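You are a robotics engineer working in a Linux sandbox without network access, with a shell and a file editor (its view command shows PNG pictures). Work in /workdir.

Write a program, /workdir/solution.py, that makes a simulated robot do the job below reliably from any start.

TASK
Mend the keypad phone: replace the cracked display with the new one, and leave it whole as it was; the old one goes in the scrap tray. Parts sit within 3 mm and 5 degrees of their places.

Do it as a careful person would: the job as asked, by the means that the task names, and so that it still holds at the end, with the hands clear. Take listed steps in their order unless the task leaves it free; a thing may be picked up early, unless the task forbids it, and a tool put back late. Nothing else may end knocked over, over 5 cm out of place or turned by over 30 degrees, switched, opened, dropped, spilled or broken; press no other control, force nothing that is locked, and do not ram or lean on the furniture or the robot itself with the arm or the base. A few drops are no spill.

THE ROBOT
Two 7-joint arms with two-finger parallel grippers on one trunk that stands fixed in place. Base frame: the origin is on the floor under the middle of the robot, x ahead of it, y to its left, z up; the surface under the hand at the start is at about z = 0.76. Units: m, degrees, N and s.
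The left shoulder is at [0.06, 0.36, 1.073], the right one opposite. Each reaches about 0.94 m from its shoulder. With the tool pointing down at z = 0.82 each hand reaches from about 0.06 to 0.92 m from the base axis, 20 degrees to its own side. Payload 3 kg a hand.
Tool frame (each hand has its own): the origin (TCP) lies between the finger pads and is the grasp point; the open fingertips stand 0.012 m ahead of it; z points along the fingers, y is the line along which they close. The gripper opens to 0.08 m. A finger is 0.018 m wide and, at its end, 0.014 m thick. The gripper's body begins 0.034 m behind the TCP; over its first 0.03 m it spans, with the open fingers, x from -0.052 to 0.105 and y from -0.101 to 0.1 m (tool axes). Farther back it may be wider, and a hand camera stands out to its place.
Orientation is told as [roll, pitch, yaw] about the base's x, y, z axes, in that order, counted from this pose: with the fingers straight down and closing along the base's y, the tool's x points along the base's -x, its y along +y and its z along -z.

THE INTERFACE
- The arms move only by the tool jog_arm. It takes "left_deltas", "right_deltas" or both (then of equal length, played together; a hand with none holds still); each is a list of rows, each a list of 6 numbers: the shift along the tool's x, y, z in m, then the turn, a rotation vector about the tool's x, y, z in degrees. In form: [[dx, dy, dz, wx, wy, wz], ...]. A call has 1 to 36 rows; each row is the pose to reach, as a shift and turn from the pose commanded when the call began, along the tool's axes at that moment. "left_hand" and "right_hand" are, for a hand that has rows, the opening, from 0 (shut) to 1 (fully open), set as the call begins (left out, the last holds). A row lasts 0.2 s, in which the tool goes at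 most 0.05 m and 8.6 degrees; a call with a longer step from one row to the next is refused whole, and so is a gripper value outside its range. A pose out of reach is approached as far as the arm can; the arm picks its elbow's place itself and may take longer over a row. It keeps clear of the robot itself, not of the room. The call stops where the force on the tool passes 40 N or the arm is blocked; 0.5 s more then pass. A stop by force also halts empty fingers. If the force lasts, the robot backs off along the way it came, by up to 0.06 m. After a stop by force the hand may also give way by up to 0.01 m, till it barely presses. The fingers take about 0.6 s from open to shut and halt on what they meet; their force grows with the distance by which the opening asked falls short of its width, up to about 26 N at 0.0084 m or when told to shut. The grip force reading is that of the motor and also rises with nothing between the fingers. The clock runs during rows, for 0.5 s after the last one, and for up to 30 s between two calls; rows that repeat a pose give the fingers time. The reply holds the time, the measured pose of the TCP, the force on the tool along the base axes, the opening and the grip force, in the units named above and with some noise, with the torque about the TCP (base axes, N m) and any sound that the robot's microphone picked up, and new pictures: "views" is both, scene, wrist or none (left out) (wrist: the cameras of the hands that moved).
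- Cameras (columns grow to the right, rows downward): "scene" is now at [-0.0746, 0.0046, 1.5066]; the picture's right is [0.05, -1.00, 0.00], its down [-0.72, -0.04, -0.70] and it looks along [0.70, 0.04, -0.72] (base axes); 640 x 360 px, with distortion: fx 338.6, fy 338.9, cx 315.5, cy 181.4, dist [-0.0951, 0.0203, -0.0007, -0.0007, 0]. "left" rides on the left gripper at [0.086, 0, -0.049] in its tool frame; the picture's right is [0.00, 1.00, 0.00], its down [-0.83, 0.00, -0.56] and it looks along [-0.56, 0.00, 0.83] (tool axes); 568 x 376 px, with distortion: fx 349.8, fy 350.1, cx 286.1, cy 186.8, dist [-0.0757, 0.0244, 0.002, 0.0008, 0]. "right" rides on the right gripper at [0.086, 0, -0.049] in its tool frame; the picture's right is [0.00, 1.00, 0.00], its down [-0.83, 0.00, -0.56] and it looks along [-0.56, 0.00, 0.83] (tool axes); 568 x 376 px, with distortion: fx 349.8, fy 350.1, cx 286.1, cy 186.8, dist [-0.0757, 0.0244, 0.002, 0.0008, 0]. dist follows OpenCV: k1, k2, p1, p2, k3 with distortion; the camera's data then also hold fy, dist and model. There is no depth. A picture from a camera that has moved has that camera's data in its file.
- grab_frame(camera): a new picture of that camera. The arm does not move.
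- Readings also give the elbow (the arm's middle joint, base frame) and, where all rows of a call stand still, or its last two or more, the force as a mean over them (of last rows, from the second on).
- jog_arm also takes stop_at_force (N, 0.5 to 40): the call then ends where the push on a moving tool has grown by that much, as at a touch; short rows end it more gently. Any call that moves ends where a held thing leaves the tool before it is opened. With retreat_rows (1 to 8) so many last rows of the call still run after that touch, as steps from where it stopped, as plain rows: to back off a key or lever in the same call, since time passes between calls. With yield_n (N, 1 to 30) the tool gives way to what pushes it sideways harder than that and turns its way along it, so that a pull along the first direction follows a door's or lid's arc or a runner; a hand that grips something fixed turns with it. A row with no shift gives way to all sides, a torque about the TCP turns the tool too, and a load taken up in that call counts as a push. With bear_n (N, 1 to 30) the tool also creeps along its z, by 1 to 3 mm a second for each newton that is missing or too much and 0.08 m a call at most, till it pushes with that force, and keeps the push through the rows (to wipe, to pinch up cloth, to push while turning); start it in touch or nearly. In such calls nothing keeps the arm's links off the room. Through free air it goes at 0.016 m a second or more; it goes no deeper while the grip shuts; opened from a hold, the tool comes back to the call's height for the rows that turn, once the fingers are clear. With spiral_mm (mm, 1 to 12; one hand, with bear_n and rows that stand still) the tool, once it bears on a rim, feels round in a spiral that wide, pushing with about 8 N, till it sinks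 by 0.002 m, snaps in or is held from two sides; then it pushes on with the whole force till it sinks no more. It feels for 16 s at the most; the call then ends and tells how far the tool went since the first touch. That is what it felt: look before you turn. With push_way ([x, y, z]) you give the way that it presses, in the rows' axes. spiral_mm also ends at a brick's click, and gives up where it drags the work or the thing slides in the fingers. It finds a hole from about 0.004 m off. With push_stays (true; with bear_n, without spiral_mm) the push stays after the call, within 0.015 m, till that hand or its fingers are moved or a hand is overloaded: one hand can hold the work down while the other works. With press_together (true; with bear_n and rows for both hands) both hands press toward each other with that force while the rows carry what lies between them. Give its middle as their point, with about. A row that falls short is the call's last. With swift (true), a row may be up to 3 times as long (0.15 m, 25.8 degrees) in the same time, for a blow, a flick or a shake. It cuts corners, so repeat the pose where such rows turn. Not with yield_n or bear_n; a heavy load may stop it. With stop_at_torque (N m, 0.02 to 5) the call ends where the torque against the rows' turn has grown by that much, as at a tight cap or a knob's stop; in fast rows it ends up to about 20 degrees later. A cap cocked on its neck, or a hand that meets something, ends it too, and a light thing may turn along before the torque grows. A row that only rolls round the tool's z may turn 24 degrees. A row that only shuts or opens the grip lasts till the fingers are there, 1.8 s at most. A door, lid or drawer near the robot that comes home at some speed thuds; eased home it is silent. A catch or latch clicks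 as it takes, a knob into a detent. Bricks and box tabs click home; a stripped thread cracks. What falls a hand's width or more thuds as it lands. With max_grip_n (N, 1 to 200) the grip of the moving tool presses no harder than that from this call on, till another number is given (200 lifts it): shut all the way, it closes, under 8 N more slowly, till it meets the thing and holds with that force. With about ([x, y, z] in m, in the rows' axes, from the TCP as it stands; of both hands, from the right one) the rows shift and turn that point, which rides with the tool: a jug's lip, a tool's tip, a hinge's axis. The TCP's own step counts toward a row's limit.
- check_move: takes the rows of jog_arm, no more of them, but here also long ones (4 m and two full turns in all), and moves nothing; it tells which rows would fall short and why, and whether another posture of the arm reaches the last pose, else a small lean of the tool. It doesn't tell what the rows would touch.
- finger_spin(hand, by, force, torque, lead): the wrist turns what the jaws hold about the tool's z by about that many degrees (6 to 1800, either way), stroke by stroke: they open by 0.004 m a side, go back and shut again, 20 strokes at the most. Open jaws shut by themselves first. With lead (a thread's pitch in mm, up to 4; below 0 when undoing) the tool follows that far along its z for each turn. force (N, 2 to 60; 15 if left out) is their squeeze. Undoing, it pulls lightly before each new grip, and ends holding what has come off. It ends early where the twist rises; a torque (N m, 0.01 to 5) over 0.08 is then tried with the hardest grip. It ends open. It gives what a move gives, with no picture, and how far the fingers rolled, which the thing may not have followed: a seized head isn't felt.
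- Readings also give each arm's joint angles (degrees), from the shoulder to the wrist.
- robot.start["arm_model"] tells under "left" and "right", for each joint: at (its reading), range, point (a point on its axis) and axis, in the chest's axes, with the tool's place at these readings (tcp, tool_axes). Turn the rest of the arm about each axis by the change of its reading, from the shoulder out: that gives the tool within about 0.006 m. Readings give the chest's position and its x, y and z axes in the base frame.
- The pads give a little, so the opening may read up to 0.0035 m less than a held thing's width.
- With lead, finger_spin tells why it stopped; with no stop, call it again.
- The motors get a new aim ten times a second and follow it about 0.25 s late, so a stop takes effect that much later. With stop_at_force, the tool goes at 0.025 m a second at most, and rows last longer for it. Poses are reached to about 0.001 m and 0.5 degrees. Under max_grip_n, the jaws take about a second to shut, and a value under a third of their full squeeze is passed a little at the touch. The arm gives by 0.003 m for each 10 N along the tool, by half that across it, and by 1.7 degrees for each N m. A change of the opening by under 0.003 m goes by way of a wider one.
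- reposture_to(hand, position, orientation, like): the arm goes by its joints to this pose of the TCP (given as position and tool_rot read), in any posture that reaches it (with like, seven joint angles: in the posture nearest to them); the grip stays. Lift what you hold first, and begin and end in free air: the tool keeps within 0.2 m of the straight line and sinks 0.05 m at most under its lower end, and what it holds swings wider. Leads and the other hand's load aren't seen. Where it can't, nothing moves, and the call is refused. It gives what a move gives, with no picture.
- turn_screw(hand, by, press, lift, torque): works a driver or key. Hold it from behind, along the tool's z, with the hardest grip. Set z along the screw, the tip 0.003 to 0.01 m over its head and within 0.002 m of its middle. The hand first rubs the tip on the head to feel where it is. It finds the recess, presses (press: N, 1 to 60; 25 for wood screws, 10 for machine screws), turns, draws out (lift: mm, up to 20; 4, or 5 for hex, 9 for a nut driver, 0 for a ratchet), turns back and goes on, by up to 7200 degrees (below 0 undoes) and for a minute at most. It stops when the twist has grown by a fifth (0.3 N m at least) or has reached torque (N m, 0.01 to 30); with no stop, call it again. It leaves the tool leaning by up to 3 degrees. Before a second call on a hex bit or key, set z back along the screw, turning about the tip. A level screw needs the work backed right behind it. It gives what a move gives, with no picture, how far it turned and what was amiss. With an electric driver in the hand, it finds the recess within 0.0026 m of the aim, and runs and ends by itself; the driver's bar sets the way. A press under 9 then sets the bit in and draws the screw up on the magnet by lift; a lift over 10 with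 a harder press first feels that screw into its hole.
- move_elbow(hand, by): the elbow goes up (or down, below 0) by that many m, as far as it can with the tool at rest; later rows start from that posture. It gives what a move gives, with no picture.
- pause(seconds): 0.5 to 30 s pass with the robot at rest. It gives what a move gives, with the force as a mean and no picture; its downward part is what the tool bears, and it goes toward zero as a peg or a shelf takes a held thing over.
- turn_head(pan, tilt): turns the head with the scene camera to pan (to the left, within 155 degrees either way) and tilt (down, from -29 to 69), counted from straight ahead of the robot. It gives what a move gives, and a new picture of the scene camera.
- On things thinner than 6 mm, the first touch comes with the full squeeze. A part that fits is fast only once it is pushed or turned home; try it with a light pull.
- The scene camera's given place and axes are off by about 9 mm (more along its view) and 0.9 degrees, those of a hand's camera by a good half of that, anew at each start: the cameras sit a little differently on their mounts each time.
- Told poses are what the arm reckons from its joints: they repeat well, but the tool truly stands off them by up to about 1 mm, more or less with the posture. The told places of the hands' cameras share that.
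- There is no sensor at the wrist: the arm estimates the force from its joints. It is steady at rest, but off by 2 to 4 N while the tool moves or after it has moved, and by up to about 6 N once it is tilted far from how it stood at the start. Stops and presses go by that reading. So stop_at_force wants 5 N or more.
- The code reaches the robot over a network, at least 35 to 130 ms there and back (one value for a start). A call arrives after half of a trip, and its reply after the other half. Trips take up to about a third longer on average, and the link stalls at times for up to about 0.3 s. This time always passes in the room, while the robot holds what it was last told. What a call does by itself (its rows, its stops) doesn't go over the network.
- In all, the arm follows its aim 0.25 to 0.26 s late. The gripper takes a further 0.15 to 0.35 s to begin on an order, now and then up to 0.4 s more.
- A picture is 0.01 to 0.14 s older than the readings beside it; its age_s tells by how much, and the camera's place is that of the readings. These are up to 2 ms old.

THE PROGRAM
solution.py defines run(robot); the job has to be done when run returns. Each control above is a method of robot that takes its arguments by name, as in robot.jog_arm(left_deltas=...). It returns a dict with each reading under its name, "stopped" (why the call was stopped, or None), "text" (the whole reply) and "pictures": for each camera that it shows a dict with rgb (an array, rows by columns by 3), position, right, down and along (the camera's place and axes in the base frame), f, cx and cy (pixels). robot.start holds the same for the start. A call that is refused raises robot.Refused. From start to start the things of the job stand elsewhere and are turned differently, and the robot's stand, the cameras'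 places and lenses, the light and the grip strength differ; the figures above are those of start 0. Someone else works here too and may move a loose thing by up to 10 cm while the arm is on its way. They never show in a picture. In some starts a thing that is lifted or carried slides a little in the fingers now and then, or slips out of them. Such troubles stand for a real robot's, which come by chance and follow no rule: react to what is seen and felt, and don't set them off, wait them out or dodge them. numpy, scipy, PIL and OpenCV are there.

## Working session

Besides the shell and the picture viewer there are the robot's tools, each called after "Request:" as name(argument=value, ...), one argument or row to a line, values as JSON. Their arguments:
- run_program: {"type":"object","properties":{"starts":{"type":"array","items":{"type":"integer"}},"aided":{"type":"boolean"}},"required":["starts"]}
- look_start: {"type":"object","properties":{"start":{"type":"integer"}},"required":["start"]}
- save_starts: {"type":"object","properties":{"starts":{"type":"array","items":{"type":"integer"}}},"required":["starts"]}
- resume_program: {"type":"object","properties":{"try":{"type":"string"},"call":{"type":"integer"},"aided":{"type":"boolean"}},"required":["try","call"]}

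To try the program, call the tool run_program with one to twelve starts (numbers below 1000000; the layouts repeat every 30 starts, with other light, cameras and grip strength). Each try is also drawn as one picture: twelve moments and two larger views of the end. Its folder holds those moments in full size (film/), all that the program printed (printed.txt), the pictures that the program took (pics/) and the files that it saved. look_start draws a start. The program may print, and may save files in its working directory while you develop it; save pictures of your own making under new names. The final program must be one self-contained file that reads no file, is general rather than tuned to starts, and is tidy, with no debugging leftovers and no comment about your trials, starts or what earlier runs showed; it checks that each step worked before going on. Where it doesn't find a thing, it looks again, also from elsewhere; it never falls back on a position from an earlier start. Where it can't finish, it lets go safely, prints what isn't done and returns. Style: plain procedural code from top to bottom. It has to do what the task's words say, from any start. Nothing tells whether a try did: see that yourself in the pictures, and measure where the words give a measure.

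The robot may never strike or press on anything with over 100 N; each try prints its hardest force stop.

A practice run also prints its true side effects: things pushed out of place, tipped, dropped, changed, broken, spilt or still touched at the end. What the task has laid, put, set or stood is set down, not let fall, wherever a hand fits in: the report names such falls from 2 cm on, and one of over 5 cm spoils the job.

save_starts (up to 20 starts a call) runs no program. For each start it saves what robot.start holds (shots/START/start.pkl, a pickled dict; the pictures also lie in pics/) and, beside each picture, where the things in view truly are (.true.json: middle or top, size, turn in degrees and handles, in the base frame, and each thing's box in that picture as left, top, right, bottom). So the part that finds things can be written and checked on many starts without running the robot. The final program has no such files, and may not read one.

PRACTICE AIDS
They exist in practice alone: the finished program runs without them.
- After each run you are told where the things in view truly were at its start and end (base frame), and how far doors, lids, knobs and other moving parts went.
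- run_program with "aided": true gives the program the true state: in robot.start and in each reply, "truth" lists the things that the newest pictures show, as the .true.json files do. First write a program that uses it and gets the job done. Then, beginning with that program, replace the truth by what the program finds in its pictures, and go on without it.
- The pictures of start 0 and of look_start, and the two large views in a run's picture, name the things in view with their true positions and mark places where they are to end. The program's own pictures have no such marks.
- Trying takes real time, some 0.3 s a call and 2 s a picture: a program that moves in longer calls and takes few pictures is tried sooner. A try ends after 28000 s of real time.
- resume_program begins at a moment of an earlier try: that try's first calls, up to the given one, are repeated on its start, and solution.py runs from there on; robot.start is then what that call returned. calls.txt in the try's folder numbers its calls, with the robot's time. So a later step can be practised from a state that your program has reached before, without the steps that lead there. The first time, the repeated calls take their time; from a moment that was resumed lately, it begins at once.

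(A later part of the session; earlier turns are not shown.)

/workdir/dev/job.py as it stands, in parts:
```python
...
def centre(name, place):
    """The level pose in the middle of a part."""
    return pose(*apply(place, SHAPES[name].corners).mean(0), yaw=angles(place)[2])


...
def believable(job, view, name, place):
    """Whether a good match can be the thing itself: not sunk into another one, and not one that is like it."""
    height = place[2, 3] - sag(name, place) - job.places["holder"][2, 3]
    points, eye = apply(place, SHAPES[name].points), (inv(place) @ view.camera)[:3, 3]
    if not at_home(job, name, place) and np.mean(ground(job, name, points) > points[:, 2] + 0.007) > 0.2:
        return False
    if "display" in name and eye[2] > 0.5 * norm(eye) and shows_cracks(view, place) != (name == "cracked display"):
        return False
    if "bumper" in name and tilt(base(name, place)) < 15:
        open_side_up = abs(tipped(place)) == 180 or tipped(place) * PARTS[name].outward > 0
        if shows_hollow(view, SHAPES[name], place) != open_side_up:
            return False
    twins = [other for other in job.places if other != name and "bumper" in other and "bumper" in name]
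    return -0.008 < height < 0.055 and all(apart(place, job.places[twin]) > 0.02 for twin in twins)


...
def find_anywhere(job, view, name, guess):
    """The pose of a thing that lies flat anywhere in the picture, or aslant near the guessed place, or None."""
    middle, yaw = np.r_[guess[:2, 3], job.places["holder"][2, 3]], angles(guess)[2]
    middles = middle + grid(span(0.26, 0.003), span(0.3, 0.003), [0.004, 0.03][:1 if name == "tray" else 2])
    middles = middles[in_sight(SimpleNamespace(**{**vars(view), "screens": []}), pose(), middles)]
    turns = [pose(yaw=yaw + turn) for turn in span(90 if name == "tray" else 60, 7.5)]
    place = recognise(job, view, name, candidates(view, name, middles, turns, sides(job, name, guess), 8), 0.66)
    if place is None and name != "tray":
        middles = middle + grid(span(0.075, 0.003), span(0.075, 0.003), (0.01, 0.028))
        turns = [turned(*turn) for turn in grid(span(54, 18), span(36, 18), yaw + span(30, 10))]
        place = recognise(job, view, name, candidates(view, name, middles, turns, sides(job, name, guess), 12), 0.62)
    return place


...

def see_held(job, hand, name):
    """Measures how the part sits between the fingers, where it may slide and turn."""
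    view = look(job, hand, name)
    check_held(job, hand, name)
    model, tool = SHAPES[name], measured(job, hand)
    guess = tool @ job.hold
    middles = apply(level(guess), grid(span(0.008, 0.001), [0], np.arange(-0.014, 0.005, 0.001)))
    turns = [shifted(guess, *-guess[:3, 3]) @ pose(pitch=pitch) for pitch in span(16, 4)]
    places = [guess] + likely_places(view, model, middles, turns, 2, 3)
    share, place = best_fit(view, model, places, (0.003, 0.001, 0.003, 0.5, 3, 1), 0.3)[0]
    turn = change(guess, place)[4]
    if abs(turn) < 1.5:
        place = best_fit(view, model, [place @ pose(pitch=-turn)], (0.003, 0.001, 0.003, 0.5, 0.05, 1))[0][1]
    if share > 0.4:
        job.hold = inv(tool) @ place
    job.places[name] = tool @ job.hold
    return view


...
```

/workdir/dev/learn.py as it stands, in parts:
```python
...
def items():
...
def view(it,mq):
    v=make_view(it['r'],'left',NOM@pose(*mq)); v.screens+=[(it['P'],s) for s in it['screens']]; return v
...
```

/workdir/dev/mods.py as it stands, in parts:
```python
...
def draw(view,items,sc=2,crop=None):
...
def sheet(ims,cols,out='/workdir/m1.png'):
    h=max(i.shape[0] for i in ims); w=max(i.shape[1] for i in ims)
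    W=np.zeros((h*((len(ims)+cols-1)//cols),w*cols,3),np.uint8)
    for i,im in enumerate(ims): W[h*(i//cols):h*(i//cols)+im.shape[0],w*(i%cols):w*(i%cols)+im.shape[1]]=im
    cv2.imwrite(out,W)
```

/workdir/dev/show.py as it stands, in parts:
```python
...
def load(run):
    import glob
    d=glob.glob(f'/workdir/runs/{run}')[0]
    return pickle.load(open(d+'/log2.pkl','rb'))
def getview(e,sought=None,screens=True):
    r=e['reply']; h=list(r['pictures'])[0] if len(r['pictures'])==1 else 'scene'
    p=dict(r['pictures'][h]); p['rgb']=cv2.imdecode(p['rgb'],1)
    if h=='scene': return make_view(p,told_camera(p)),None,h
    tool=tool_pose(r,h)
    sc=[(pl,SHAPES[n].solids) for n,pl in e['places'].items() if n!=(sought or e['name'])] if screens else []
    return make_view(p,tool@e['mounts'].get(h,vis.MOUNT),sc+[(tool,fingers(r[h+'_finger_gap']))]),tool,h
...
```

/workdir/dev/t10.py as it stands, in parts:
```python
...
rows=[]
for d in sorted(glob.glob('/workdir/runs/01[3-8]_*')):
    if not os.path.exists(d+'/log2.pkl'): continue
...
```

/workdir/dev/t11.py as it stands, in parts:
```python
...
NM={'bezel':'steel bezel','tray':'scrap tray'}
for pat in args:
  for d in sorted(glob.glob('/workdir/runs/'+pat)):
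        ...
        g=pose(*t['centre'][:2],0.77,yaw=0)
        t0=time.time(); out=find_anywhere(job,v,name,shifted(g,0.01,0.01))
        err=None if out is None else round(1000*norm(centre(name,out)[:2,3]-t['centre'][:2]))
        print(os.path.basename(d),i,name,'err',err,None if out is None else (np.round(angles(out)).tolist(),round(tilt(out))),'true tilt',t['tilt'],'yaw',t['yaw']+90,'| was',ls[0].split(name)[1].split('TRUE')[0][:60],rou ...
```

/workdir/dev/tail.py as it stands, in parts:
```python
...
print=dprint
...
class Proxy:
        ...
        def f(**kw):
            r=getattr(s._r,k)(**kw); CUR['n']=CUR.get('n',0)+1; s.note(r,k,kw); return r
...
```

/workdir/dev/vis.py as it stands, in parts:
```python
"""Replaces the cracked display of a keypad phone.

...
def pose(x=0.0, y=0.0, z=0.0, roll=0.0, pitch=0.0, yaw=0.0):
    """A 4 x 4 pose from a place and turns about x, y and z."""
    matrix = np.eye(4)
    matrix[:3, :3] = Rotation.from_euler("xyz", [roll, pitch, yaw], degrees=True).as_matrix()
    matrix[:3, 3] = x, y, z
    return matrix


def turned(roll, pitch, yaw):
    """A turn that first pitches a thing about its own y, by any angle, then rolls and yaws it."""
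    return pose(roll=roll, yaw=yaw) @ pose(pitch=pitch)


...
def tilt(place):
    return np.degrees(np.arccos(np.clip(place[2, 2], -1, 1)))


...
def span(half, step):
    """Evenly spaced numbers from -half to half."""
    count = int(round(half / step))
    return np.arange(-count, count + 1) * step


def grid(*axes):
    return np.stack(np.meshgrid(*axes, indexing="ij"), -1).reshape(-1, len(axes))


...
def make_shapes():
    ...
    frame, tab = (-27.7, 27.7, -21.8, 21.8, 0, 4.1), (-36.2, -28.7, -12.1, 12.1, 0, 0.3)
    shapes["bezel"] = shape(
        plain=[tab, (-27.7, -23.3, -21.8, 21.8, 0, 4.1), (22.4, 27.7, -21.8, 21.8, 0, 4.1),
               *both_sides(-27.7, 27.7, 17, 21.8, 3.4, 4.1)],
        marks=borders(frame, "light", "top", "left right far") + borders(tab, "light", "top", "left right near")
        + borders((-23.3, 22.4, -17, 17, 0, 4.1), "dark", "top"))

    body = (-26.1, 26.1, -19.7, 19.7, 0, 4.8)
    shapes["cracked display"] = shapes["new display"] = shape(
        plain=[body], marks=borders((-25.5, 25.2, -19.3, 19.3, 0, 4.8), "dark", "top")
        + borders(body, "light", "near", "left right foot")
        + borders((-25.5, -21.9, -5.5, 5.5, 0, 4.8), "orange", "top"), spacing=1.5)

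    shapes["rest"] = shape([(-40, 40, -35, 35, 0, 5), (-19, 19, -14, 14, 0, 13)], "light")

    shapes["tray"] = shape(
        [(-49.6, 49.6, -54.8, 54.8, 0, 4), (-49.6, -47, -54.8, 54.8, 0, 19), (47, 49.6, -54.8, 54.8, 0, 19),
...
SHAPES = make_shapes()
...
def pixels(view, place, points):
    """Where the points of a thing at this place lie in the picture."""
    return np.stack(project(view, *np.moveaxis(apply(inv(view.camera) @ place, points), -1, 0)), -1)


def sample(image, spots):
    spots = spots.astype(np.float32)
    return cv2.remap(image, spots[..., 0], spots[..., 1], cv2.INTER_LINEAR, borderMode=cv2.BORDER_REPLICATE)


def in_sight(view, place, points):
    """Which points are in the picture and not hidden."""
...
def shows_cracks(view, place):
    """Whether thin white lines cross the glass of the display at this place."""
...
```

```bash
cd /workdir/dev; python3 show.py 018_start25 47 52 57 58 49 60 raw sc=1.2 cols=3; cat > t12.py <<'EOF'
import sys,glob,os
sys.argv=['x']
from show import *
rows=[]
def crack(view,place):
    xs, ys = span(0.018, 0.0004), span(0.015, 0.0004)
    points = grid(xs, ys, [0.0048])
    glass = sample(view.image[..., 1], pixels(view, place, points).reshape(len(xs), len(ys), 2))
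    th = cv2.morphologyEx(glass, cv2.MORPH_TOPHAT, np.ones((9, 9))).ravel()
    seen = in_sight(view, place, points)
    if seen.sum()==0: return [0,0,0,0]
    return [round(float((th[seen]>k).mean()),3) for k in (20,12,8)]+[round(float(seen.mean()),2)]
for d in sorted(glob.glob('/workdir/runs/01[3-8]_*')):
    if not os.path.exists(d+'/log2.pkl'): continue
    L=pickle.load(open(d+'/log2.pkl','rb'))['log']
    TR={}
    for i,e in enumerate(L):
        for t in e['reply'].get('truth') or []: TR[t['name']]=t
        fits=[f for f in e['fits'] if 'display' in f[0] and f[1]>0.7]
        if not fits or 'see_held' in e['stack']: continue
        n,s,T=fits[-1]
        n=[k for k in ('new display','cracked display') if k in TR and norm(np.array(TR[k]['centre'][:2])-centre(n,T)[:2,3])<0.004 and abs(TR[k]['tilt']-tilt(T))<6]
        if not n: continue
        n=n[0]
        v,tool,h=getview(e,n)
        eye=(inv(T)@v.camera)[:3,3]
        rows.append((os.path.basename(d),i,n,round(norm(eye),2),round(eye[2]/norm(eye),2),crack(v,T)))
for n in ('new display','cracked display'):
    R=[r for r in rows if r[2]==n]; print(n,len(R))
    for r in sorted(R,key=lambda r:r[-1][1]*(1 if n[0]=='c' else -1))[:10]: print(r)
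EOF
python3 t12.py
```

```text
new display 252
('013_start1', 12, 'new display', np.float64(0.21), np.float64(0.86), [0.0, 0.0, 0.0, 1.0])
('013_start1', 13, 'new display', np.float64(0.19), np.float64(0.81), [0.0, 0.0, 0.0, 1.0])
('013_start1', 49, 'new display', np.float64(0.13), np.float64(0.74), [0.0, 0.0, 0.0, 1.0])
('013_start1', 50, 'new display', np.float64(0.11), np.float64(0.54), [0.0, 0.0, 0.0, 0.94])
('013_start1', 54, 'new display', np.float64(0.12), np.float64(0.7), [0.0, 0.0, 0.0, 1.0])
('013_start17', 12, 'new display', np.float64(0.28), np.float64(0.66), [0.0, 0.0, 0.0, 1.0])
('013_start17', 13, 'new display', np.float64(0.21), np.float64(0.74), [0.0, 0.0, 0.0, 1.0])
('013_start17', 44, 'new display', np.float64(0.12), np.float64(0.76), [0.0, 0.0, 0.0, 1.0])
('013_start17', 45, 'new display', np.float64(0.09), np.float64(0.55), [0.0, 0.0, 0.0, 0.84])
('013_start17', 48, 'new display', np.float64(0.13), np.float64(0.8), [0.0, 0.0, 0.0, 1.0])
cracked display 134
('018_start25', 48, 'cracked display', np.float64(0.21), np.float64(0.45), [0.15, 0.247, 0.316, 0.73])
('017_start16', 58, 'cracked display', np.float64(0.11), np.float64(0.61), [0.233, 0.273, 0.302, 1.0])
('018_start25', 71, 'cracked display', np.float64(0.21), np.float64(0.52), [0.161, 0.278, 0.364, 1.0])
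('013_start17', 40, 'cracked display', np.float64(0.11), np.float64(0.58), [0.226, 0.282, 0.308, 1.0])
('013_start4', 50, 'cracked display', np.float64(0.1), np.float64(0.62), [0.231, 0.285, 0.31, 1.0])
('013_start4', 84, 'cracked display', np.float64(0.1), np.float64(0.62), [0.239, 0.287, 0.313, 1.0])
('017_start7', 40, 'cracked display', np.float64(0.1), np.float64(0.59), [0.246, 0.288, 0.315, 1.0])
('013_start4', 64, 'cracked display', np.float64(0.1), np.float64(0.62), [0.236, 0.29, 0.307, 1.0])
('013_start4', 45, 'cracked display', np.float64(0.1), np.float64(0.62), [0.25, 0.291, 0.317, 1.0])
('013_start4', 79, 'cracked display', np.float64(0.1), np.float64(0.62), [0.251, 0.291, 0.316, 1.0])
```

View /workdir/m1.png

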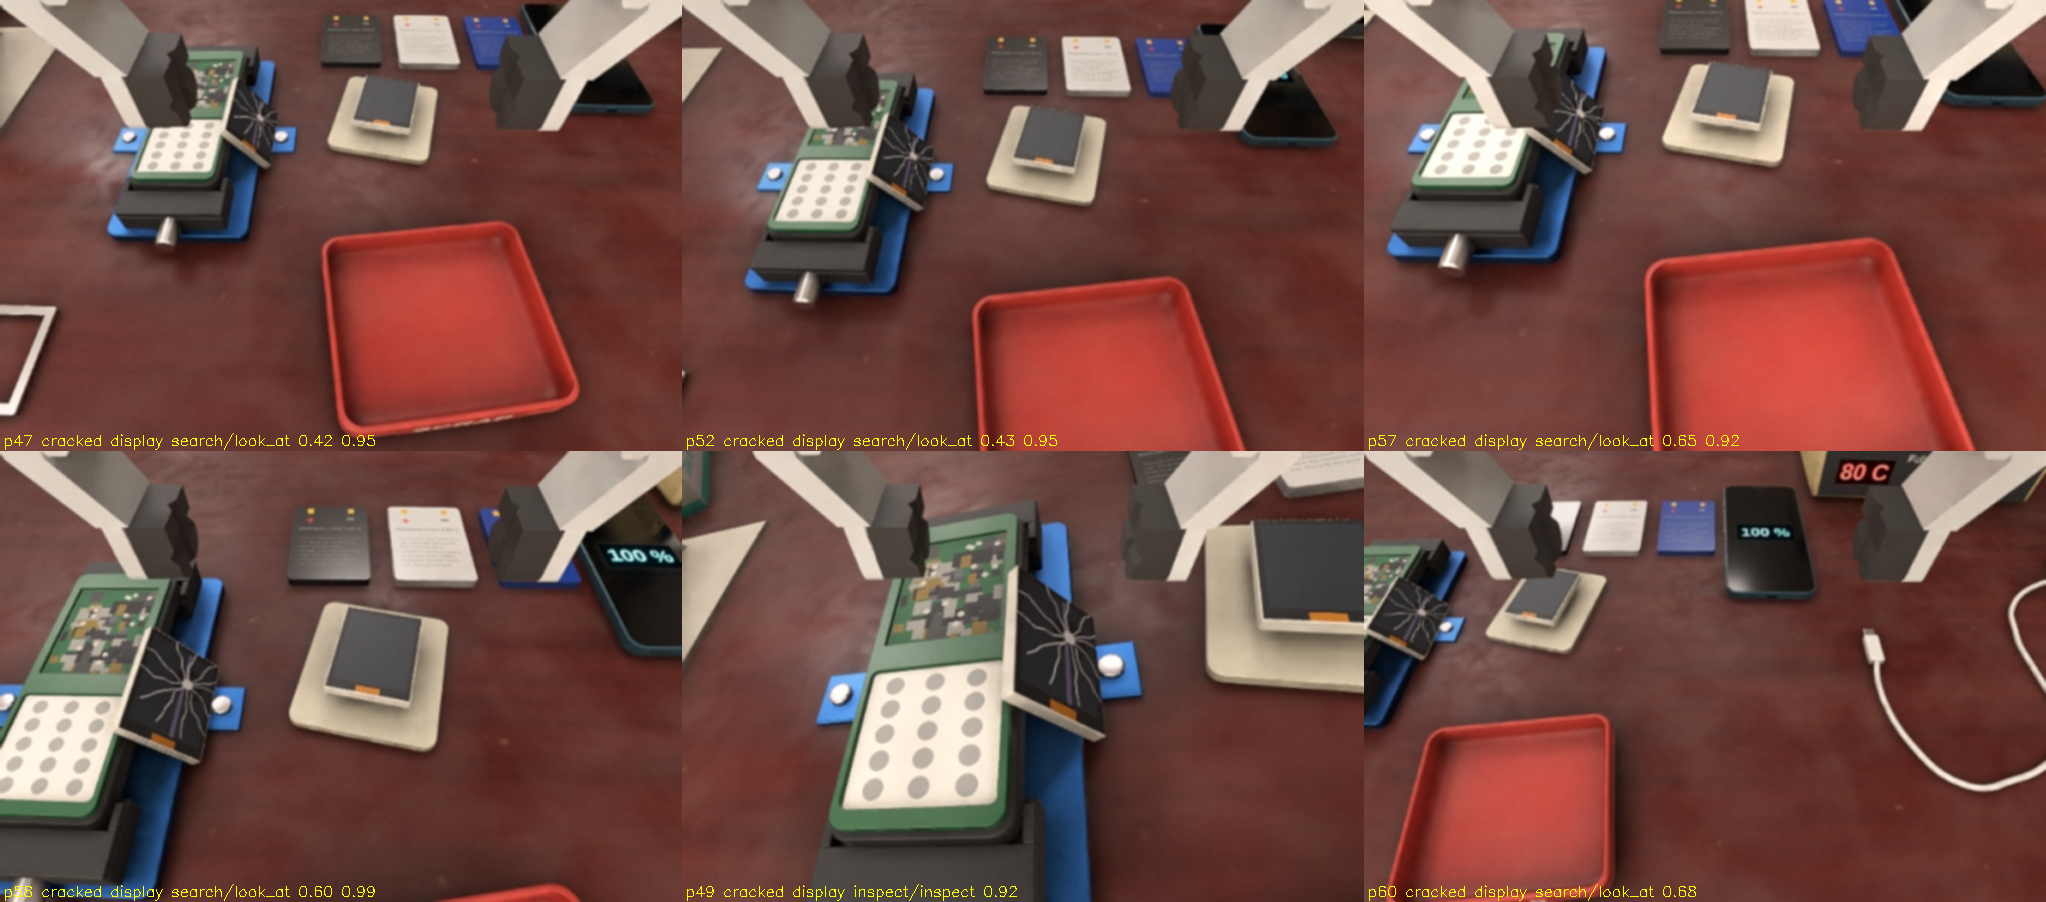

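```bash
cd /workdir/dev; python3 - <<'EOF'
j=open('job.py').read()
def rep(a,b):
    global j
    assert j.count(a)==1,(j.count(a),a)
    j=j.replace(a,b)
rep('''    if "display" in name and eye[2] > 0.5 * norm(eye) and shows_cracks(view, place) != (name == "cracked display"):
        return False
''','''    if "bumper" not in name and eye[2] < 0.25 * norm(eye):
        return False
    if "display" in name and shows_cracks(view, place) != (name == "cracked display"):
        return False
''')
rep('''"""Whether a good match can be the thing itself: not sunk into another one, and not one that is like it."""''',
'''"""Whether a good match can be the thing itself: not sunk into another one, not edge on and not its twin."""''')
rep('''        turns = [turned(*turn) for turn in grid(span(54, 18), span(36, 18), yaw + span(30, 10))]
''','''        eye = view.camera[:3, 3] - middle
        turns = [turned(*turn) for turn in grid(span(54, 18), span(36, 18), yaw + span(30, 10))]
        turns = [turn for turn in turns if turn[:3, 2] @ eye > 0.35 * norm(eye)]
''')
open('job.py','w').write(j)
s=open('t11.py').read()
s=s.replace("t0=time.time(); out=","SH.clear(); t0=time.time(); out=").replace("for pat in args:","""SH=[]
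_bf=vis.best_fit
def bf(*a,**k):
    o=_bf(*a,**k); SH.extend(o); return o
vis.best_fit=bf
for pat in args:""").replace("'true tilt'","[round(float(s),2) for s,p in SH if p is out],'true tilt'")
open('t11.py','w').write(s)
EOF
(python3 t11.py 018_start25 '017_*' > o1.txt &  python3 t11.py '018_start2[0-46]' 018_start19 '01[4]_*' > o2.txt; wait); cat o1.txt o2.txt | cut -c1-190
```

```text
018_start25 27 front shell err 2 ([0.0, -17.0, 0.0], 17) [0.87] true tilt 19 yaw 0.0 | was  [595.1, 143.4, 781.1, 0.5, -17.5, 0.2] [0.87, 0.87, 0.87, 0 2.3
018_start25 47 cracked display err 8 ([54.0, 2.0, -1.0], 54) [0.86] true tilt 53 yaw 0.0 | was  [683.7, 110.3, 772.5, 48.4, 19.0, -7.0] [0.95, 0.87, 0.86,  4.1
018_start25 52 cracked display err 2 ([52.0, 7.0, -2.0], 52) [0.86] true tilt 53 yaw 0.0 | was  None [0.95, 0.93, 0.73, 0.69]  4.1
018_start25 53 cracked display err 1 ([52.0, 0.0, -0.0], 52) [0.9] true tilt 53 yaw 0.0 | was  [682.2, 105.0, 782.6, 48.9, 6.3, -2.6] [0.76, 0.72, 0.68, 0 4.3
018_start25 57 cracked display err 2 ([51.0, 12.0, -2.0], 52) [0.86] true tilt 53 yaw 0.0 | was  None [0.92, 0.9, 0.89, 0.72]  3.7
018_start25 58 cracked display err 2 ([53.0, 1.0, -0.0], 53) [0.92] true tilt 53 yaw 0.0 | was  [683.8, 99.9, 786.2, -5.6, -39.6, -22.4] [0.99, 0.72, 0.69, 4.2
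018_start25 60 cracked display err 12 ([53.0, 5.0, -0.0], 53) [0.81] true tilt 53 yaw 0.0 | was  [684.3, 96.1, 764.8, -0.9, 10.6, -26.2] [0.68, 0.52, 0.46,  3.7
018_start25 63 cracked display err 1 ([53.0, -0.0, 0.0], 53) [0.89] true tilt 53 yaw 0.0 | was  [712.7, 126.0, 786.8, -36.7, 35.0, -52.8] [0.97, 0.94, 0.88 4.3
018_start25 65 cracked display err 2 ([52.0, 1.0, -0.0], 52) [0.92] true tilt 53 yaw 0.0 | was  [685.7, 110.5, 768.7, 50.2, 6.4, -0.3] [0.97, 0.97, 0.85, 0 4.7
018_start25 69 cracked display err 3 ([51.0, 9.0, -2.0], 52) [0.86] true tilt 53 yaw 0.0 | was  None [0.93, 0.91, 0.9, 0.71]  4.0
018_start25 70 cracked display err 1 ([52.0, 0.0, -0.0], 52) [0.91] true tilt 53 yaw 0.0 | was  [680.5, 104.7, 782.9, 48.7, 6.6, -2.7] [0.75, 0.73, 0.69, 0 4.1
018_start25 74 cracked display err 2 ([52.0, 0.0, -0.0], 52) [0.86] true tilt 53 yaw 0.0 | was  None [0.95, 0.93, 0.88, 0.73]  3.8
018_start25 75 cracked display err 2 ([53.0, 2.0, -0.0], 53) [0.92] true tilt 53 yaw 0.0 | was  [707.4, 13.4, 793.8, -18.3, -36.4, -23.6] [0.83, 0.71, 0.68 3.7
018_start25 77 cracked display err 14 ([52.0, 6.0, -1.0], 52) [0.77] true tilt 53 yaw 0.0 | was  [688.9, 102.8, 788.7, -41.8, 40.1, 13.6] [0.99, 0.92, 0.92, 3.1
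017_start11 22 torch bumper err 1 ([0.0, -0.0, 1.0], 0) [0.89] true tilt 0 yaw 1.0 | was  [590.4, 357.3, 760.0, 0.0, -0.0, 0.9] [0.89, 0.6, 0.58, 0.5 5.6
017_start11 27 front shell err 1 ([1.0, -18.0, 1.0], 18) [0.88] true tilt 19 yaw 0.0 | was  [644.2, 95.4, 782.5, 0.5, -17.6, 0.3] [0.87, 0.87, 0.4, 0.3 1.6
017_start11 37 keypad err 2 ([5.0, -21.0, 2.0], 21) [0.85] true tilt 21 yaw 0.0 | was  [673.1, 95.7, 789.4, 0.8, 8.7, 0.7] [0.72, 0.67, 0.61, 0.38 2.8
017_start11 47 bezel err 1 ([6.0, -9.0, 2.0], 11) [0.85] true tilt 10 yaw 2.0 | was  [678.9, 88.5, 790.0, 6.7, -8.8, 2.1] [0.84, 0.58, 0.34, 0.0 1.2
017_start14 37 bezel err 1 ([-1.0, -0.0, 0.0], 1) [0.99] true tilt 0 yaw 0.0 | was  [586.3, 183.5, 760.5, -0.6, -0.3, 0.0] [0.99, 0.66, 0.63, 0 1.1
017_start14 42 cracked display err 1 ([11.0, 0.0, 15.0], 11) [0.95] true tilt 11 yaw 15.0 | was  [745.0, 72.8, 762.1, 10.6, 0.0, 15.5] [0.95, 0.81, 0.38, 0. 1.0
017_start14 81 torch bumper err 1 ([-0.0, -0.0, -1.0], 0) [0.93] true tilt 0 yaw -1.0 | was  [591.4, 394.6, 758.8, -0.0, -0.0, -1.1] [0.93, 0.65, 0.61,  3.9
017_start14 97 plain bumper err 1 ([-0.0, -0.0, 1.0], 0) [0.99] true tilt 0 yaw 1.0 | was  [556.0, 408.3, 758.5, -0.0, -0.0, 1.0] [0.99, 0.98, 0.98, 0 3.5
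017_start15 27 front shell err 1 ([-0.0, -3.0, 0.0], 3) [0.91] true tilt 3 yaw 0.0 | was  [700.0, 144.7, 792.9, -0.3, -3.2, 0.3] [0.91, 0.57, 0.45, 0 1.2
017_start15 37 keypad err 0 ([0.0, -0.0, 0.0], 0) [0.91] true tilt 0 yaw 0.0 | was  [588.5, 173.1, 761.9, -0.0, 0.1, 0.1] [0.91, 0.49, 0.44, 0. 1.0
017_start15 57 bezel err 1 ([-0.0, 0.0, 1.0], 1) [0.98] true tilt 0 yaw 1.0 | was  [583.4, 306.4, 760.0, -0.3, 0.4, 0.8] [0.98, 0.72, 0.6, 0.5 0.9
017_start15 63 bezel err 1 ([2.0, -21.0, -7.0], 21) [0.97] true tilt 23 yaw -7.0 | was  [645.2, 141.4, 779.6, 2.4, -20.9, -7.4] [0.97, 0.92, 0.62,  0.9
017_start15 68 bezel err 1 ([9.0, -21.0, -10.0], 23) [0.98] true tilt 23 yaw -10.0 | was  [645.9, 137.8, 775.0, 11.3, -15.0, -7.8] [0.84, 0.66, 0.55, 0.9
017_start15 73 bezel err 1 ([12.0, -16.0, -11.0], 20) [0.81] true tilt 24 yaw -13.0 | was  [642.4, 133.6, 779.5, 7.6, -19.6, -13.3] [0.96, 0.85, 0.67, 1.0
017_start15 78 bezel err 2 ([18.0, -12.0, -25.0], 22) [0.95] true tilt 24 yaw -25.0 | was  [635.0, 114.6, 775.8, 18.1, -12.3, -24.6] [0.95, 0.95, 0.72 1.0
017_start15 82 bezel err 0 ([-1.0, 0.0, -21.0], 1) [0.98] true tilt 0 yaw -21.0 | was  [602.7, 95.2, 761.2, -0.6, 0.1, -21.0] [0.98, 0.66, 0.54, 0 0.9
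017_start16 37 bezel err 1 ([-0.0, -1.0, -0.0], 1) [0.97] true tilt 0 yaw 0.0 | was  [815.4, 144.1, 793.8, -0.4, -1.9, -0.2] [0.96, 0.73, 0.67,  1.0
017_start16 47 cracked display err 113 ([-8.0, 7.0, 9.0], 11) [0.68] true tilt 19 yaw -2.0 | was  [721.9, 139.6, 787.9, -1.5, -21.5, -2.6] [0.88, 0.87, 0.87, 1.0
017_start16 52 cracked display err 2 ([2.0, 1.0, 17.0], 2) [0.9] true tilt 0 yaw 17.0 | was  [645.8, 120.9, 758.7, 1.6, 0.8, 17.2] [0.9, 0.77, 0.49, 0.4 0.9
017_start16 55 cracked display err 2 ([1.0, 1.0, 23.0], 1) [0.91] true tilt 0 yaw 23.0 | was  [621.9, 48.9, 759.3, 1.0, 0.6, 22.8] [0.91, 0.37, 0.32, 0.1 0.9
017_start16 65 new display err 185 ([-0.0, -0.0, 10.0], 0) [0.92] true tilt 11 yaw 26.0 | was  [758.4, 51.4, 762.7, -10.8, 2.6, 26.1] [0.87, 0.63, 0.52, 0 0.9
017_start16 99 torch bumper err 1 ([0.0, -0.0, -1.0], 0) [0.87] true tilt 0 yaw 0.0 | was  [641.1, 177.5, 762.1, 0.0, -0.0, -0.8] [0.87, 0.64, 0.64, 0 3.8
017_start18 17 plain bumper err 0 ([-0.0, -0.0, -0.0], 0) [0.99] true tilt 0 yaw 0.0 | was  [585.4, 184.2, 760.9, -0.0, -0.0, -0.2] [0.98, 0.98, 0.7, 0 3.8
017_start18 32 keypad err 8 ([2.0, 3.0, 11.0], 4) [0.67] true tilt 22 yaw 12.0 | was  [623.9, 150.0, 768.7, 3.0, -22.9, 13.8] [0.93, 0.93, 0.93,  0.9
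017_start18 64 keypad err 1 ([-0.0, -16.0, -0.0], 16) [0.83] true tilt 15 yaw 0.0 | was  [656.2, 144.3, 786.8, -0.1, -13.1, 0.0] [0.87, 0.82, 0.21,  0.8
017_start7 27 front shell err 1 ([-1.0, 0.0, 4.0], 1) [0.92] true tilt 0 yaw 4.0 | was  [581.4, 231.5, 761.8, -1.2, 0.1, 3.9] [0.92, 0.92, 0.46, 0. 1.1
017_start7 53 bezel err 1 ([-0.0, 0.0, 9.0], 0) [0.99] true tilt 0 yaw 9.0 | was  [621.9, 156.1, 760.3, -0.4, 0.2, 9.2] [0.99, 0.73, 0.49, 0. 0.9
017_start7 59 bezel err 1 ([-0.0, 0.0, 9.0], 1) [0.98] true tilt 0 yaw 8.0 | was  [567.4, 144.1, 760.7, -0.5, 0.2, 8.5] [0.98, 0.73, 0.6, 0.5 0.9
017_start7 71 keypad err 0 ([1.0, 0.0, 1.0], 1) [0.94] true tilt 0 yaw 0.0 | was  [622.2, 407.4, 760.7, 1.3, 0.2, 0.6] [0.94, 0.8, 0.32, 0.31 0.8
017_start7 91 torch bumper err 1 ([-0.0, -0.0, 0.0], 0) [0.86] true tilt 0 yaw 0.0 | was  [589.7, 202.9, 762.2, 0.0, -0.0, 0.4] [0.86, 0.62, 0.62, 0. 3.5
018_start20 22 torch bumper err 1 ([0.0, -0.0, -1.0], 0) [0.89] true tilt 0 yaw 0.0 | was  [646.3, 328.9, 759.2, 0.0, -0.0, -0.7] [0.89, 0.71, 0.62, 0 6.1
018_start21 17 plain bumper err 0 ([-0.0, -90.0, 2.0], 90) [0.97] true tilt 90 yaw 2.0 | was  [586.0, 95.2, 767.1, -0.0, -90.0, 2.0] [0.97, 0.74, 0.72, 0 6.7
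018_start21 24 plain bumper err 0 ([-0.0, -0.0, 1.0], 0) [0.99] true tilt 0 yaw 1.0 | was  [492.9, 485.0, 761.2, -0.0, -0.0, 0.7] [0.99, 0.98, 0.7, 0. 6.6
018_start21 66 keypad err 1 ([1.0, 1.0, 0.0], 2) [0.92] true tilt 0 yaw 0.0 | was  [538.6, 138.5, 763.0, 1.3, 0.9, 0.2] [0.92, 0.76, 0.58, 0.3 1.5
018_start21 84 torch bumper err 0 ([-1.0, -97.0, -0.0], 97) [0.78] true tilt 109 yaw 0.0 | was  [635.9, 94.9, 796.8, -0.9, -96.6, -0.1] [0.93, 0.78, 0.7, 0 6.3
018_start21 91 torch bumper err 1 ([0.0, -0.0, 0.0], 0) [0.87] true tilt 0 yaw 0.0 | was  [493.9, 143.9, 762.1, -0.0, -0.0, 0.0] [0.86, 0.66, 0.6, 0. 6.7
018_start21 95 torch bumper err 1 ([0.0, 90.0, 8.0], 90) [0.97] true tilt 90 yaw 8.0 | was  [543.2, 139.4, 768.2, 0.0, 90.0, 8.0] [0.98, 0.89, 0.78, 0. 6.9
018_start21 102 torch bumper err 0 ([0.0, -0.0, 0.0], 0) [0.9] true tilt 0 yaw 0.0 | was  [489.8, 143.6, 762.1, -0.0, -0.0, 0.3] [0.9, 0.64, 0.62, 0. 6.2
018_start22 22 torch bumper err 0 ([-0.0, -0.0, -0.0], 0) [0.9] true tilt 0 yaw 0.0 | was  [729.9, 94.0, 799.0, -0.0, -0.0, -0.1] [0.9, 0.88, 0.86, 0. 6.3
018_start22 42 bezel err 0 ([0.0, 0.0, 6.0], 0) [0.96] true tilt 0 yaw 6.0 | was  [608.1, 96.6, 761.0, 0.2, 0.3, 5.7] [0.96, 0.63, 0.6, 0.56] 1.5
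018_start22 82 plain bumper err 0 ([-0.0, 0.0, 0.0], 0) [0.98] true tilt 0 yaw 0.0 | was  [588.7, 106.7, 760.2, -0.0, 0.0, 0.1] [0.98, 0.97, 0.76, 0. 4.5
018_start23 32 keypad err 2 ([-1.0, -0.0, -0.0], 1) [0.92] true tilt 0 yaw 0.0 | was  [587.3, 165.1, 761.5, -0.5, -0.3, -0.1] [0.92, 0.45, 0.35,  1.1
018_start23 71 torch bumper err 1 ([-0.0, -0.0, -0.0], 0) [0.86] true tilt 0 yaw 0.0 | was  [588.9, 190.0, 759.7, -0.0, -0.0, -0.4] [0.86, 0.73, 0.73,  4.6
018_start23 83 plain bumper err 1 ([-0.0, 0.0, -0.0], 0) [0.98] true tilt 0 yaw 0.0 | was  [602.1, 145.1, 760.8, -0.0, 0.0, -0.4] [0.98, 0.97, 0.87, 0 3.8
018_start24 22 torch bumper err 1 ([0.0, 90.0, 18.0], 90) [0.98] true tilt 90 yaw 18.0 | was  [513.9, 86.6, 766.0, 0.0, 90.0, 18.2] [0.98, 0.98, 0.9, 0.8 4.5
018_start24 29 torch bumper err 1 ([-0.0, 0.0, 0.0], 0) [0.9] true tilt 0 yaw 0.0 | was  [487.3, 143.6, 760.5, -0.0, 0.0, 0.4] [0.9, 0.68, 0.68, 0.6 4.3
018_start24 60 bezel err 0 ([-0.0, -0.0, -0.0], 0) [0.99] true tilt 0 yaw 0.0 | was  [539.3, 151.6, 759.7, -0.3, -0.0, -0.2] [0.99, 0.8, 0.62, 0 1.1
018_start24 72 keypad err 1 ([2.0, -15.0, 1.0], 15) [0.68] true tilt 38 yaw 0.0 | was  [584.2, 95.2, 772.8, 1.9, -13.7, 0.8] [0.68, 0.53, 0.5, 0.4 0.9
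018_start26 37 bezel err 1 ([-0.0, -4.0, 0.0], 4) [0.92] true tilt 5 yaw 1.0 | was  [769.9, 145.3, 796.5, -0.2, -4.2, 0.2] [0.92, 0.78, 0.73, 0 0.9
018_start26 47 cracked display err 2 ([6.0, 9.0, -4.0], 11) [0.9] true tilt 10 yaw -5.0 | was  [783.1, 70.1, 765.7, 6.2, 9.2, -4.5] [0.9, 0.73, 0.5, 0.45] 0.8
018_start26 57 cracked display err 2 ([1.0, 0.0, 0.0], 1) [0.93] true tilt 0 yaw 0.0 | was  [611.7, 132.0, 760.6, 1.2, -0.0, 0.1] [0.93, 0.49, 0.49, 0. 0.9
018_start26 85 front shell err 0 ([-1.0, 0.0, -0.0], 1) [0.88] true tilt 0 yaw 0.0 | was  [638.4, 216.7, 763.6, -1.2, 0.0, -0.0] [0.89, 0.53, 0.52, 0 1.0
018_start19 17 plain bumper err 5 ([2.0, 8.0, -21.0], 8) [0.78] true tilt 23 yaw -5.0 | was  [640.7, 196.7, 791.9, 4.9, -12.6, -16.9] [0.83, 0.82, 0.68, 4.3
018_start19 23 plain bumper err 244 ([0.0, 90.0, 20.0], 90) [0.76] true tilt 90 yaw -9.0 | was  [642.6, 180.9, 763.0, 0.0, 90.0, -28.6] [0.77, 0.76, 0.75,  3.7
018_start19 27 plain bumper err 3 ([13.0, -89.0, -18.0], 89) [0.86] true tilt 90 yaw -9.0 | was  [730.3, 222.3, 763.8, -0.0, 0.0, -89.7] [0.94, 0.78, 0.74,  4.0
018_start19 29 plain bumper err 2 ([0.0, -90.0, -16.0], 90) [0.76] true tilt 90 yaw -9.0 | was  [655.3, 174.9, 770.2, 7.0, -89.0, -13.9] [0.89, 0.89, 0.87, 3.0
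018_start19 33 plain bumper err 2 ([-0.0, 180.0, 2.0], 180) [0.98] true tilt 180 yaw 2.0 | was  [625.3, 180.2, 762.2, -0.0, -0.0, 2.2] [0.99, 0.98, 0.98, 0 3.7
018_start19 37 plain bumper err 1 ([-0.0, 180.0, 2.0], 180) [0.98] true tilt 180 yaw 2.0 | was  [626.1, 180.6, 778.0, 0.0, 180.0, 2.3] [0.99, 0.98, 0.95, 0 3.6
018_start19 41 plain bumper err 1 ([-0.0, -180.0, 2.0], 180) [0.98] true tilt 180 yaw 2.0 | was  [626.0, 180.7, 778.2, 0.0, -180.0, 2.1] [0.99, 0.98, 0.85,  3.6
018_start19 45 plain bumper err 1 ([-0.0, 180.0, 2.0], 180) [0.99] true tilt 180 yaw 2.0 | was  [625.9, 180.8, 777.9, -0.0, 180.0, 2.1] [0.99, 0.99, 0.96,  3.5
018_start19 49 plain bumper err 1 ([-0.0, -180.0, 2.0], 180) [0.98] true tilt 180 yaw 2.0 | was  [626.2, 180.5, 761.7, -0.0, 0.0, 2.4] [0.99, 0.98, 0.95, 0. 3.7
018_start19 53 plain bumper err 1 ([-0.0, 180.0, 2.0], 180) [0.98] true tilt 180 yaw 2.0 | was  [625.8, 180.7, 778.3, -0.0, 180.0, 2.4] [0.99, 0.98, 0.83,  3.6
018_start19 57 plain bumper err 1 ([-0.0, 180.0, 2.0], 180) [0.98] true tilt 180 yaw 2.0 | was  [626.0, 180.8, 778.0, -0.0, 180.0, 2.2] [0.99, 0.98, 0.89,  3.5
018_start19 61 plain bumper err 1 ([-0.0, 180.0, 2.0], 180) [0.99] true tilt 180 yaw 2.0 | was  [626.1, 180.8, 778.1, -0.0, 180.0, 2.4] [0.99, 0.99, 0.95,  3.4
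018_start19 65 plain bumper err 1 ([-0.0, 180.0, 2.0], 180) [0.98] true tilt 180 yaw 2.0 | was  [626.2, 180.5, 778.2, 0.0, 180.0, 2.2] [0.99, 0.98, 0.95, 0 3.4
018_start19 69 plain bumper err 1 ([-0.0, 180.0, 2.0], 180) [0.98] true tilt 180 yaw 2.0 | was  [626.0, 180.5, 778.0, -0.0, 180.0, 2.1] [0.99, 0.98, 0.96,  3.4
014_start10 51 bezel err 0 ([0.0, 0.0, -4.0], 0) [0.98] true tilt 0 yaw -4.0 | was  [559.7, -26.2, 760.4, 0.3, 0.2, -4.0] [0.98, 0.52, 0.52, 0. 0.8
014_start11 47 new display err 2 ([-11.0, -1.0, -2.0], 11) [0.94] true tilt 9 yaw -2.0 | was  [766.5, 5.7, 764.8, -8.6, 1.3, -1.9] [0.94, 0.4, 0.1, 0.08] 0.9
014_start11 51 new display err 3 ([-9.0, 1.0, 5.0], 9) [0.93] true tilt 8 yaw 6.0 | was  [775.4, 12.2, 766.5, -7.0, 3.5, 5.3] [0.92, 0.5, 0.45, 0.41 0.9
014_start11 55 new display err 2 ([-9.0, 1.0, 6.0], 9) [0.94] true tilt 8 yaw 6.0 | was  [777.5, 12.3, 766.0, -6.4, 3.7, 5.8] [0.92, 0.4, 0.3, 0.26] 0.9
014_start11 59 new display err 2 ([-9.0, 1.0, 6.0], 9) [0.92] true tilt 8 yaw 6.0 | was  [778.5, 12.1, 765.7, -7.0, 3.5, 5.7] [0.92, 0.42, 0.32, 0.0 0.9
014_start11 63 new display err 2 ([-9.0, 1.0, 5.0], 9) [0.95] true tilt 8 yaw 6.0 | was  [784.4, 13.1, 762.6, -8.1, 1.8, 5.3] [0.94, 0.29, 0.26, 0.1 0.9
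014_start11 67 new display err 2 ([-8.0, 1.0, 6.0], 8) [0.95] true tilt 7 yaw 6.0 | was  [786.0, 14.4, 763.4, -6.8, 2.5, 6.0] [0.93, 0.92, 0.4, 0.32 0.9
014_start11 71 new display err 2 ([-7.0, 1.0, 6.0], 7) [0.91] true tilt 7 yaw 6.0 | was  [788.2, 15.7, 760.4, -7.7, 1.2, 5.8] [0.94, 0.92, 0.45, 0.4 0.9
014_start11 75 new display err 2 ([-8.0, 1.0, 6.0], 8) [0.92] true tilt 7 yaw 6.0 | was  [789.4, 16.4, 760.1, -7.1, 1.1, 6.0] [0.9, 0.32, 0.27, 0.15 0.9
014_start11 79 new display err 2 ([-0.0, 1.0, 4.0], 1) [0.93] true tilt 0 yaw 4.0 | was  [787.9, 17.3, 761.7, -0.5, 2.8, 3.8] [0.93, 0.39, 0.22, 0.1 0.9
014_start11 83 new display err 2 ([1.0, 4.0, 4.0], 4) [0.8] true tilt 0 yaw 4.0 | was  [789.8, 17.0, 761.2, 0.4, 2.4, 4.4] [0.91, 0.45, 0.32, 0.27 0.9
014_start11 87 new display err 2 ([1.0, 4.0, 4.0], 4) [0.81] true tilt 0 yaw 4.0 | was  [788.4, 16.6, 764.6, 0.6, 4.0, 4.3] [0.87, 0.44, 0.33, 0.27 0.9
014_start11 91 new display err 3 ([2.0, 1.0, 4.0], 2) [0.93] true tilt 0 yaw 4.0 | was  [791.3, 16.8, 762.5, 1.2, 3.3, 4.2] [0.89, 0.45, 0.38, 0.08 0.9
014_start11 95 new display err 2 ([-0.0, 5.0, 4.0], 5) [0.83] true tilt 0 yaw 4.0 | was  [790.7, 16.8, 763.5, 0.1, 3.6, 3.8] [0.9, 0.57, 0.56, 0.39] 0.8
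014_start11 99 new display err 3 ([1.0, 5.0, 4.0], 5) [0.8] true tilt 0 yaw 4.0 | was  [793.7, 17.7, 759.9, 0.5, 1.9, 3.9] [0.92, 0.45, 0.34, 0.27 0.9
014_start4 53 bezel err 0 ([0.0, -1.0, -0.0], 1) [0.98] true tilt 0 yaw 0.0 | was  [639.2, 211.6, 760.1, -0.0, -0.8, -0.3] [0.98, 0.62, 0.44,  0.7
014_start7 18 plain bumper err 1 ([0.0, -90.0, 1.0], 90) [0.97] true tilt 90 yaw 1.0 | was  [529.7, 517.2, 756.8, -0.5, -17.0, 1.0] [0.96, 0.46, 0.4, 0 3.3
014_start7 25 plain bumper err 1 ([-0.0, -90.0, 8.0], 90) [0.97] true tilt 90 yaw 8.0 | was  [547.5, 534.6, 757.5, -0.8, -22.8, 8.0] [0.93, 0.42, 0.4, 0 3.2
014_start7 34 torch bumper err 1 ([-0.0, 0.0, 0.0], 0) [0.9] true tilt 0 yaw 0.0 | was  [800.4, 195.6, 786.0, -0.6, 0.9, -0.3] [0.88, 0.58, 0.57, 0 3.4
014_start7 38 torch bumper err 1 ([-0.0, 0.0, 1.0], 0) [0.9] true tilt 0 yaw 0.0 | was  [800.5, 195.5, 785.9, -0.5, 0.9, 0.1] [0.92, 0.61, 0.3, 0.2 3.3
014_start7 42 torch bumper err 1 ([-0.0, 0.0, 0.0], 0) [0.88] true tilt 0 yaw 0.0 | was  [800.4, 195.4, 786.0, -0.4, 1.7, 0.0] [0.89, 0.57, 0.31, 0. 3.4
014_start7 46 torch bumper err 1 ([-0.0, -0.0, 1.0], 0) [0.89] true tilt 0 yaw 0.0 | was  [800.2, 195.4, 785.8, -0.6, 1.0, 0.1] [0.88, 0.41, 0.33, 0. 3.2
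014_start7 50 torch bumper err 1 ([-0.0, 0.0, 0.0], 0) [0.87] true tilt 0 yaw 0.0 | was  [800.6, 195.7, 786.2, -0.3, 0.1, 0.2] [0.87, 0.61, 0.6, 0.3 3.3
014_start7 54 torch bumper err 1 ([-0.0, 0.0, 0.0], 0) [0.89] true tilt 0 yaw 0.0 | was  [800.5, 195.7, 786.2, -0.1, 0.2, 0.0] [0.89, 0.62, 0.6, 0.4 3.3
014_start7 90 bezel err 0 ([-0.0, 0.0, 1.0], 0) [0.99] true tilt 0 yaw 1.0 | was  [584.1, 232.4, 760.6, -0.1, 0.1, 0.8] [0.99, 0.54, 0.53, 0. 0.8
014_start7 118 plain bumper err 1 ([0.0, -90.0, 6.0], 90) [0.98] true tilt 90 yaw 6.0 | was  [510.4, 484.2, 768.6, 19.3, -14.4, 10.2] [0.92, 0.88, 0.77, 3.0
014_start7 125 plain bumper err 1 ([0.0, -90.0, 8.0], 90) [0.98] true tilt 90 yaw 8.0 | was  [542.7, 535.8, 757.9, 1.9, -21.6, 9.0] [0.95, 0.91, 0.75, 0 3.1
014_start7 129 plain bumper err 1 ([-0.0, -90.0, 8.0], 90) [0.97] true tilt 90 yaw 8.0 | was  [543.5, 535.3, 757.0, -1.4, -21.2, 8.1] [0.95, 0.61, 0.41,  3.1
014_start7 133 plain bumper err 0 ([-0.0, -90.0, 8.0], 90) [0.97] true tilt 90 yaw 8.0 | was  [543.6, 535.1, 757.0, -0.9, -21.2, 8.2] [0.94, 0.65, 0.48,  3.1
014_start7 137 plain bumper err 0 ([-0.0, -90.0, 8.0], 90) [0.97] true tilt 90 yaw 8.0 | was  [543.7, 535.2, 756.8, -1.4, -21.0, 8.1] [0.95, 0.4, 0.4, 0. 3.2
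```

```bash
cd /workdir/dev; grep -n "def recognise" -A14 job.py; grep -n "def believable" -A18 job.py; python3 - <<'EOF'
import sys
sys.argv=['x']
from show import *
L=load('017_start16')['log']; e=L[65]
v,tool,h=getview(e,'new display')
job=SimpleNamespace(places=dict(e['places']))
out=find_anywhere(job,v,'new display',pose(0.768,0.061,0.77))
print(out[:3,3],{k:np.round(p[:3,3],3).tolist() for k,p in job.places.items()})
sheet([draw(v,[(SHAPES['new display'],out)],2)],1)
EOF
```

```text
357:def recognise(job, view, name, places, least, wanted=0.5):
358-    """The best fit from these poses that is good enough and believable, or None.
359-
360-    A bumper's outline suits many slants, so it is first taken to lie flat on one of its sides.
361-    """
362-    rounds = [(map(squared, places), 0.05, 0.75)] if "bumper" in name else []
363-    for starts, slant, enough in rounds + [(places, 8, least)]:
364-        for share, place in best_fit(view, SHAPES[name], starts, (0.004, 0.004, 0.006, slant, slant, 5), wanted):
365-            if share > enough and believable(job, view, name, place):
366-                return place
367-    return None
368-
369-
370-def sides(job, name, guess):
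371-    """The pitches at which a thing may lie flat: a bumper that is off the phone may have tipped over."""
339:def believable(job, view, name, place):
340-    """Whether a good match can be the thing itself: not sunk into another one, not edge on and not its twin."""
341-    height = place[2, 3] - sag(name, place) - job.places["holder"][2, 3]
342-    points, eye = apply(place, SHAPES[name].points), (inv(place) @ view.camera)[:3, 3]
343-    if not at_home(job, name, place) and np.mean(ground(job, name, points) > points[:, 2] + 0.007) > 0.2:
344-        return False
345-    if "bumper" not in name and eye[2] < 0.25 * norm(eye):
346-        return False
347-    if "display" in name and shows_cracks(view, place) != (name == "cracked display"):
348-        return False
349-    if "bumper" in name and tilt(base(name, place)) < 15:
350-        open_side_up = abs(tipped(place)) == 180 or tipped(place) * PARTS[name].outward > 0
351-        if shows_hollow(view, SHAPES[name], place) != open_side_up:
352-            return False
353-    twins = [other for other in job.places if other != name and "bumper" in other and "bumper" in name]
354-    return -0.008 < height < 0.055 and all(apart(place, job.places[twin]) > 0.02 for twin in twins)
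355-
356-
357-def recognise(job, view, name, places, least, wanted=0.5):
[ 0.72 -0.13  0.76] {'holder': [0.791, 0.144, 0.762], 'plain bumper': [0.597, 0.484, 0.761], 'torch bumper': [0.647, 0.484, 0.76], 'front shell': [0.636, 0.386, 0.761], 'keypad': [0.633, 0.304, 0.761], 'tray': [0.721, -0.126, 0.761], 'rest': [0.757, 0.013, 0.76], 'bezel': [0.631, 0.223, 0.761], 'cracked display': [0.722, -0.125, 0.764]}
```

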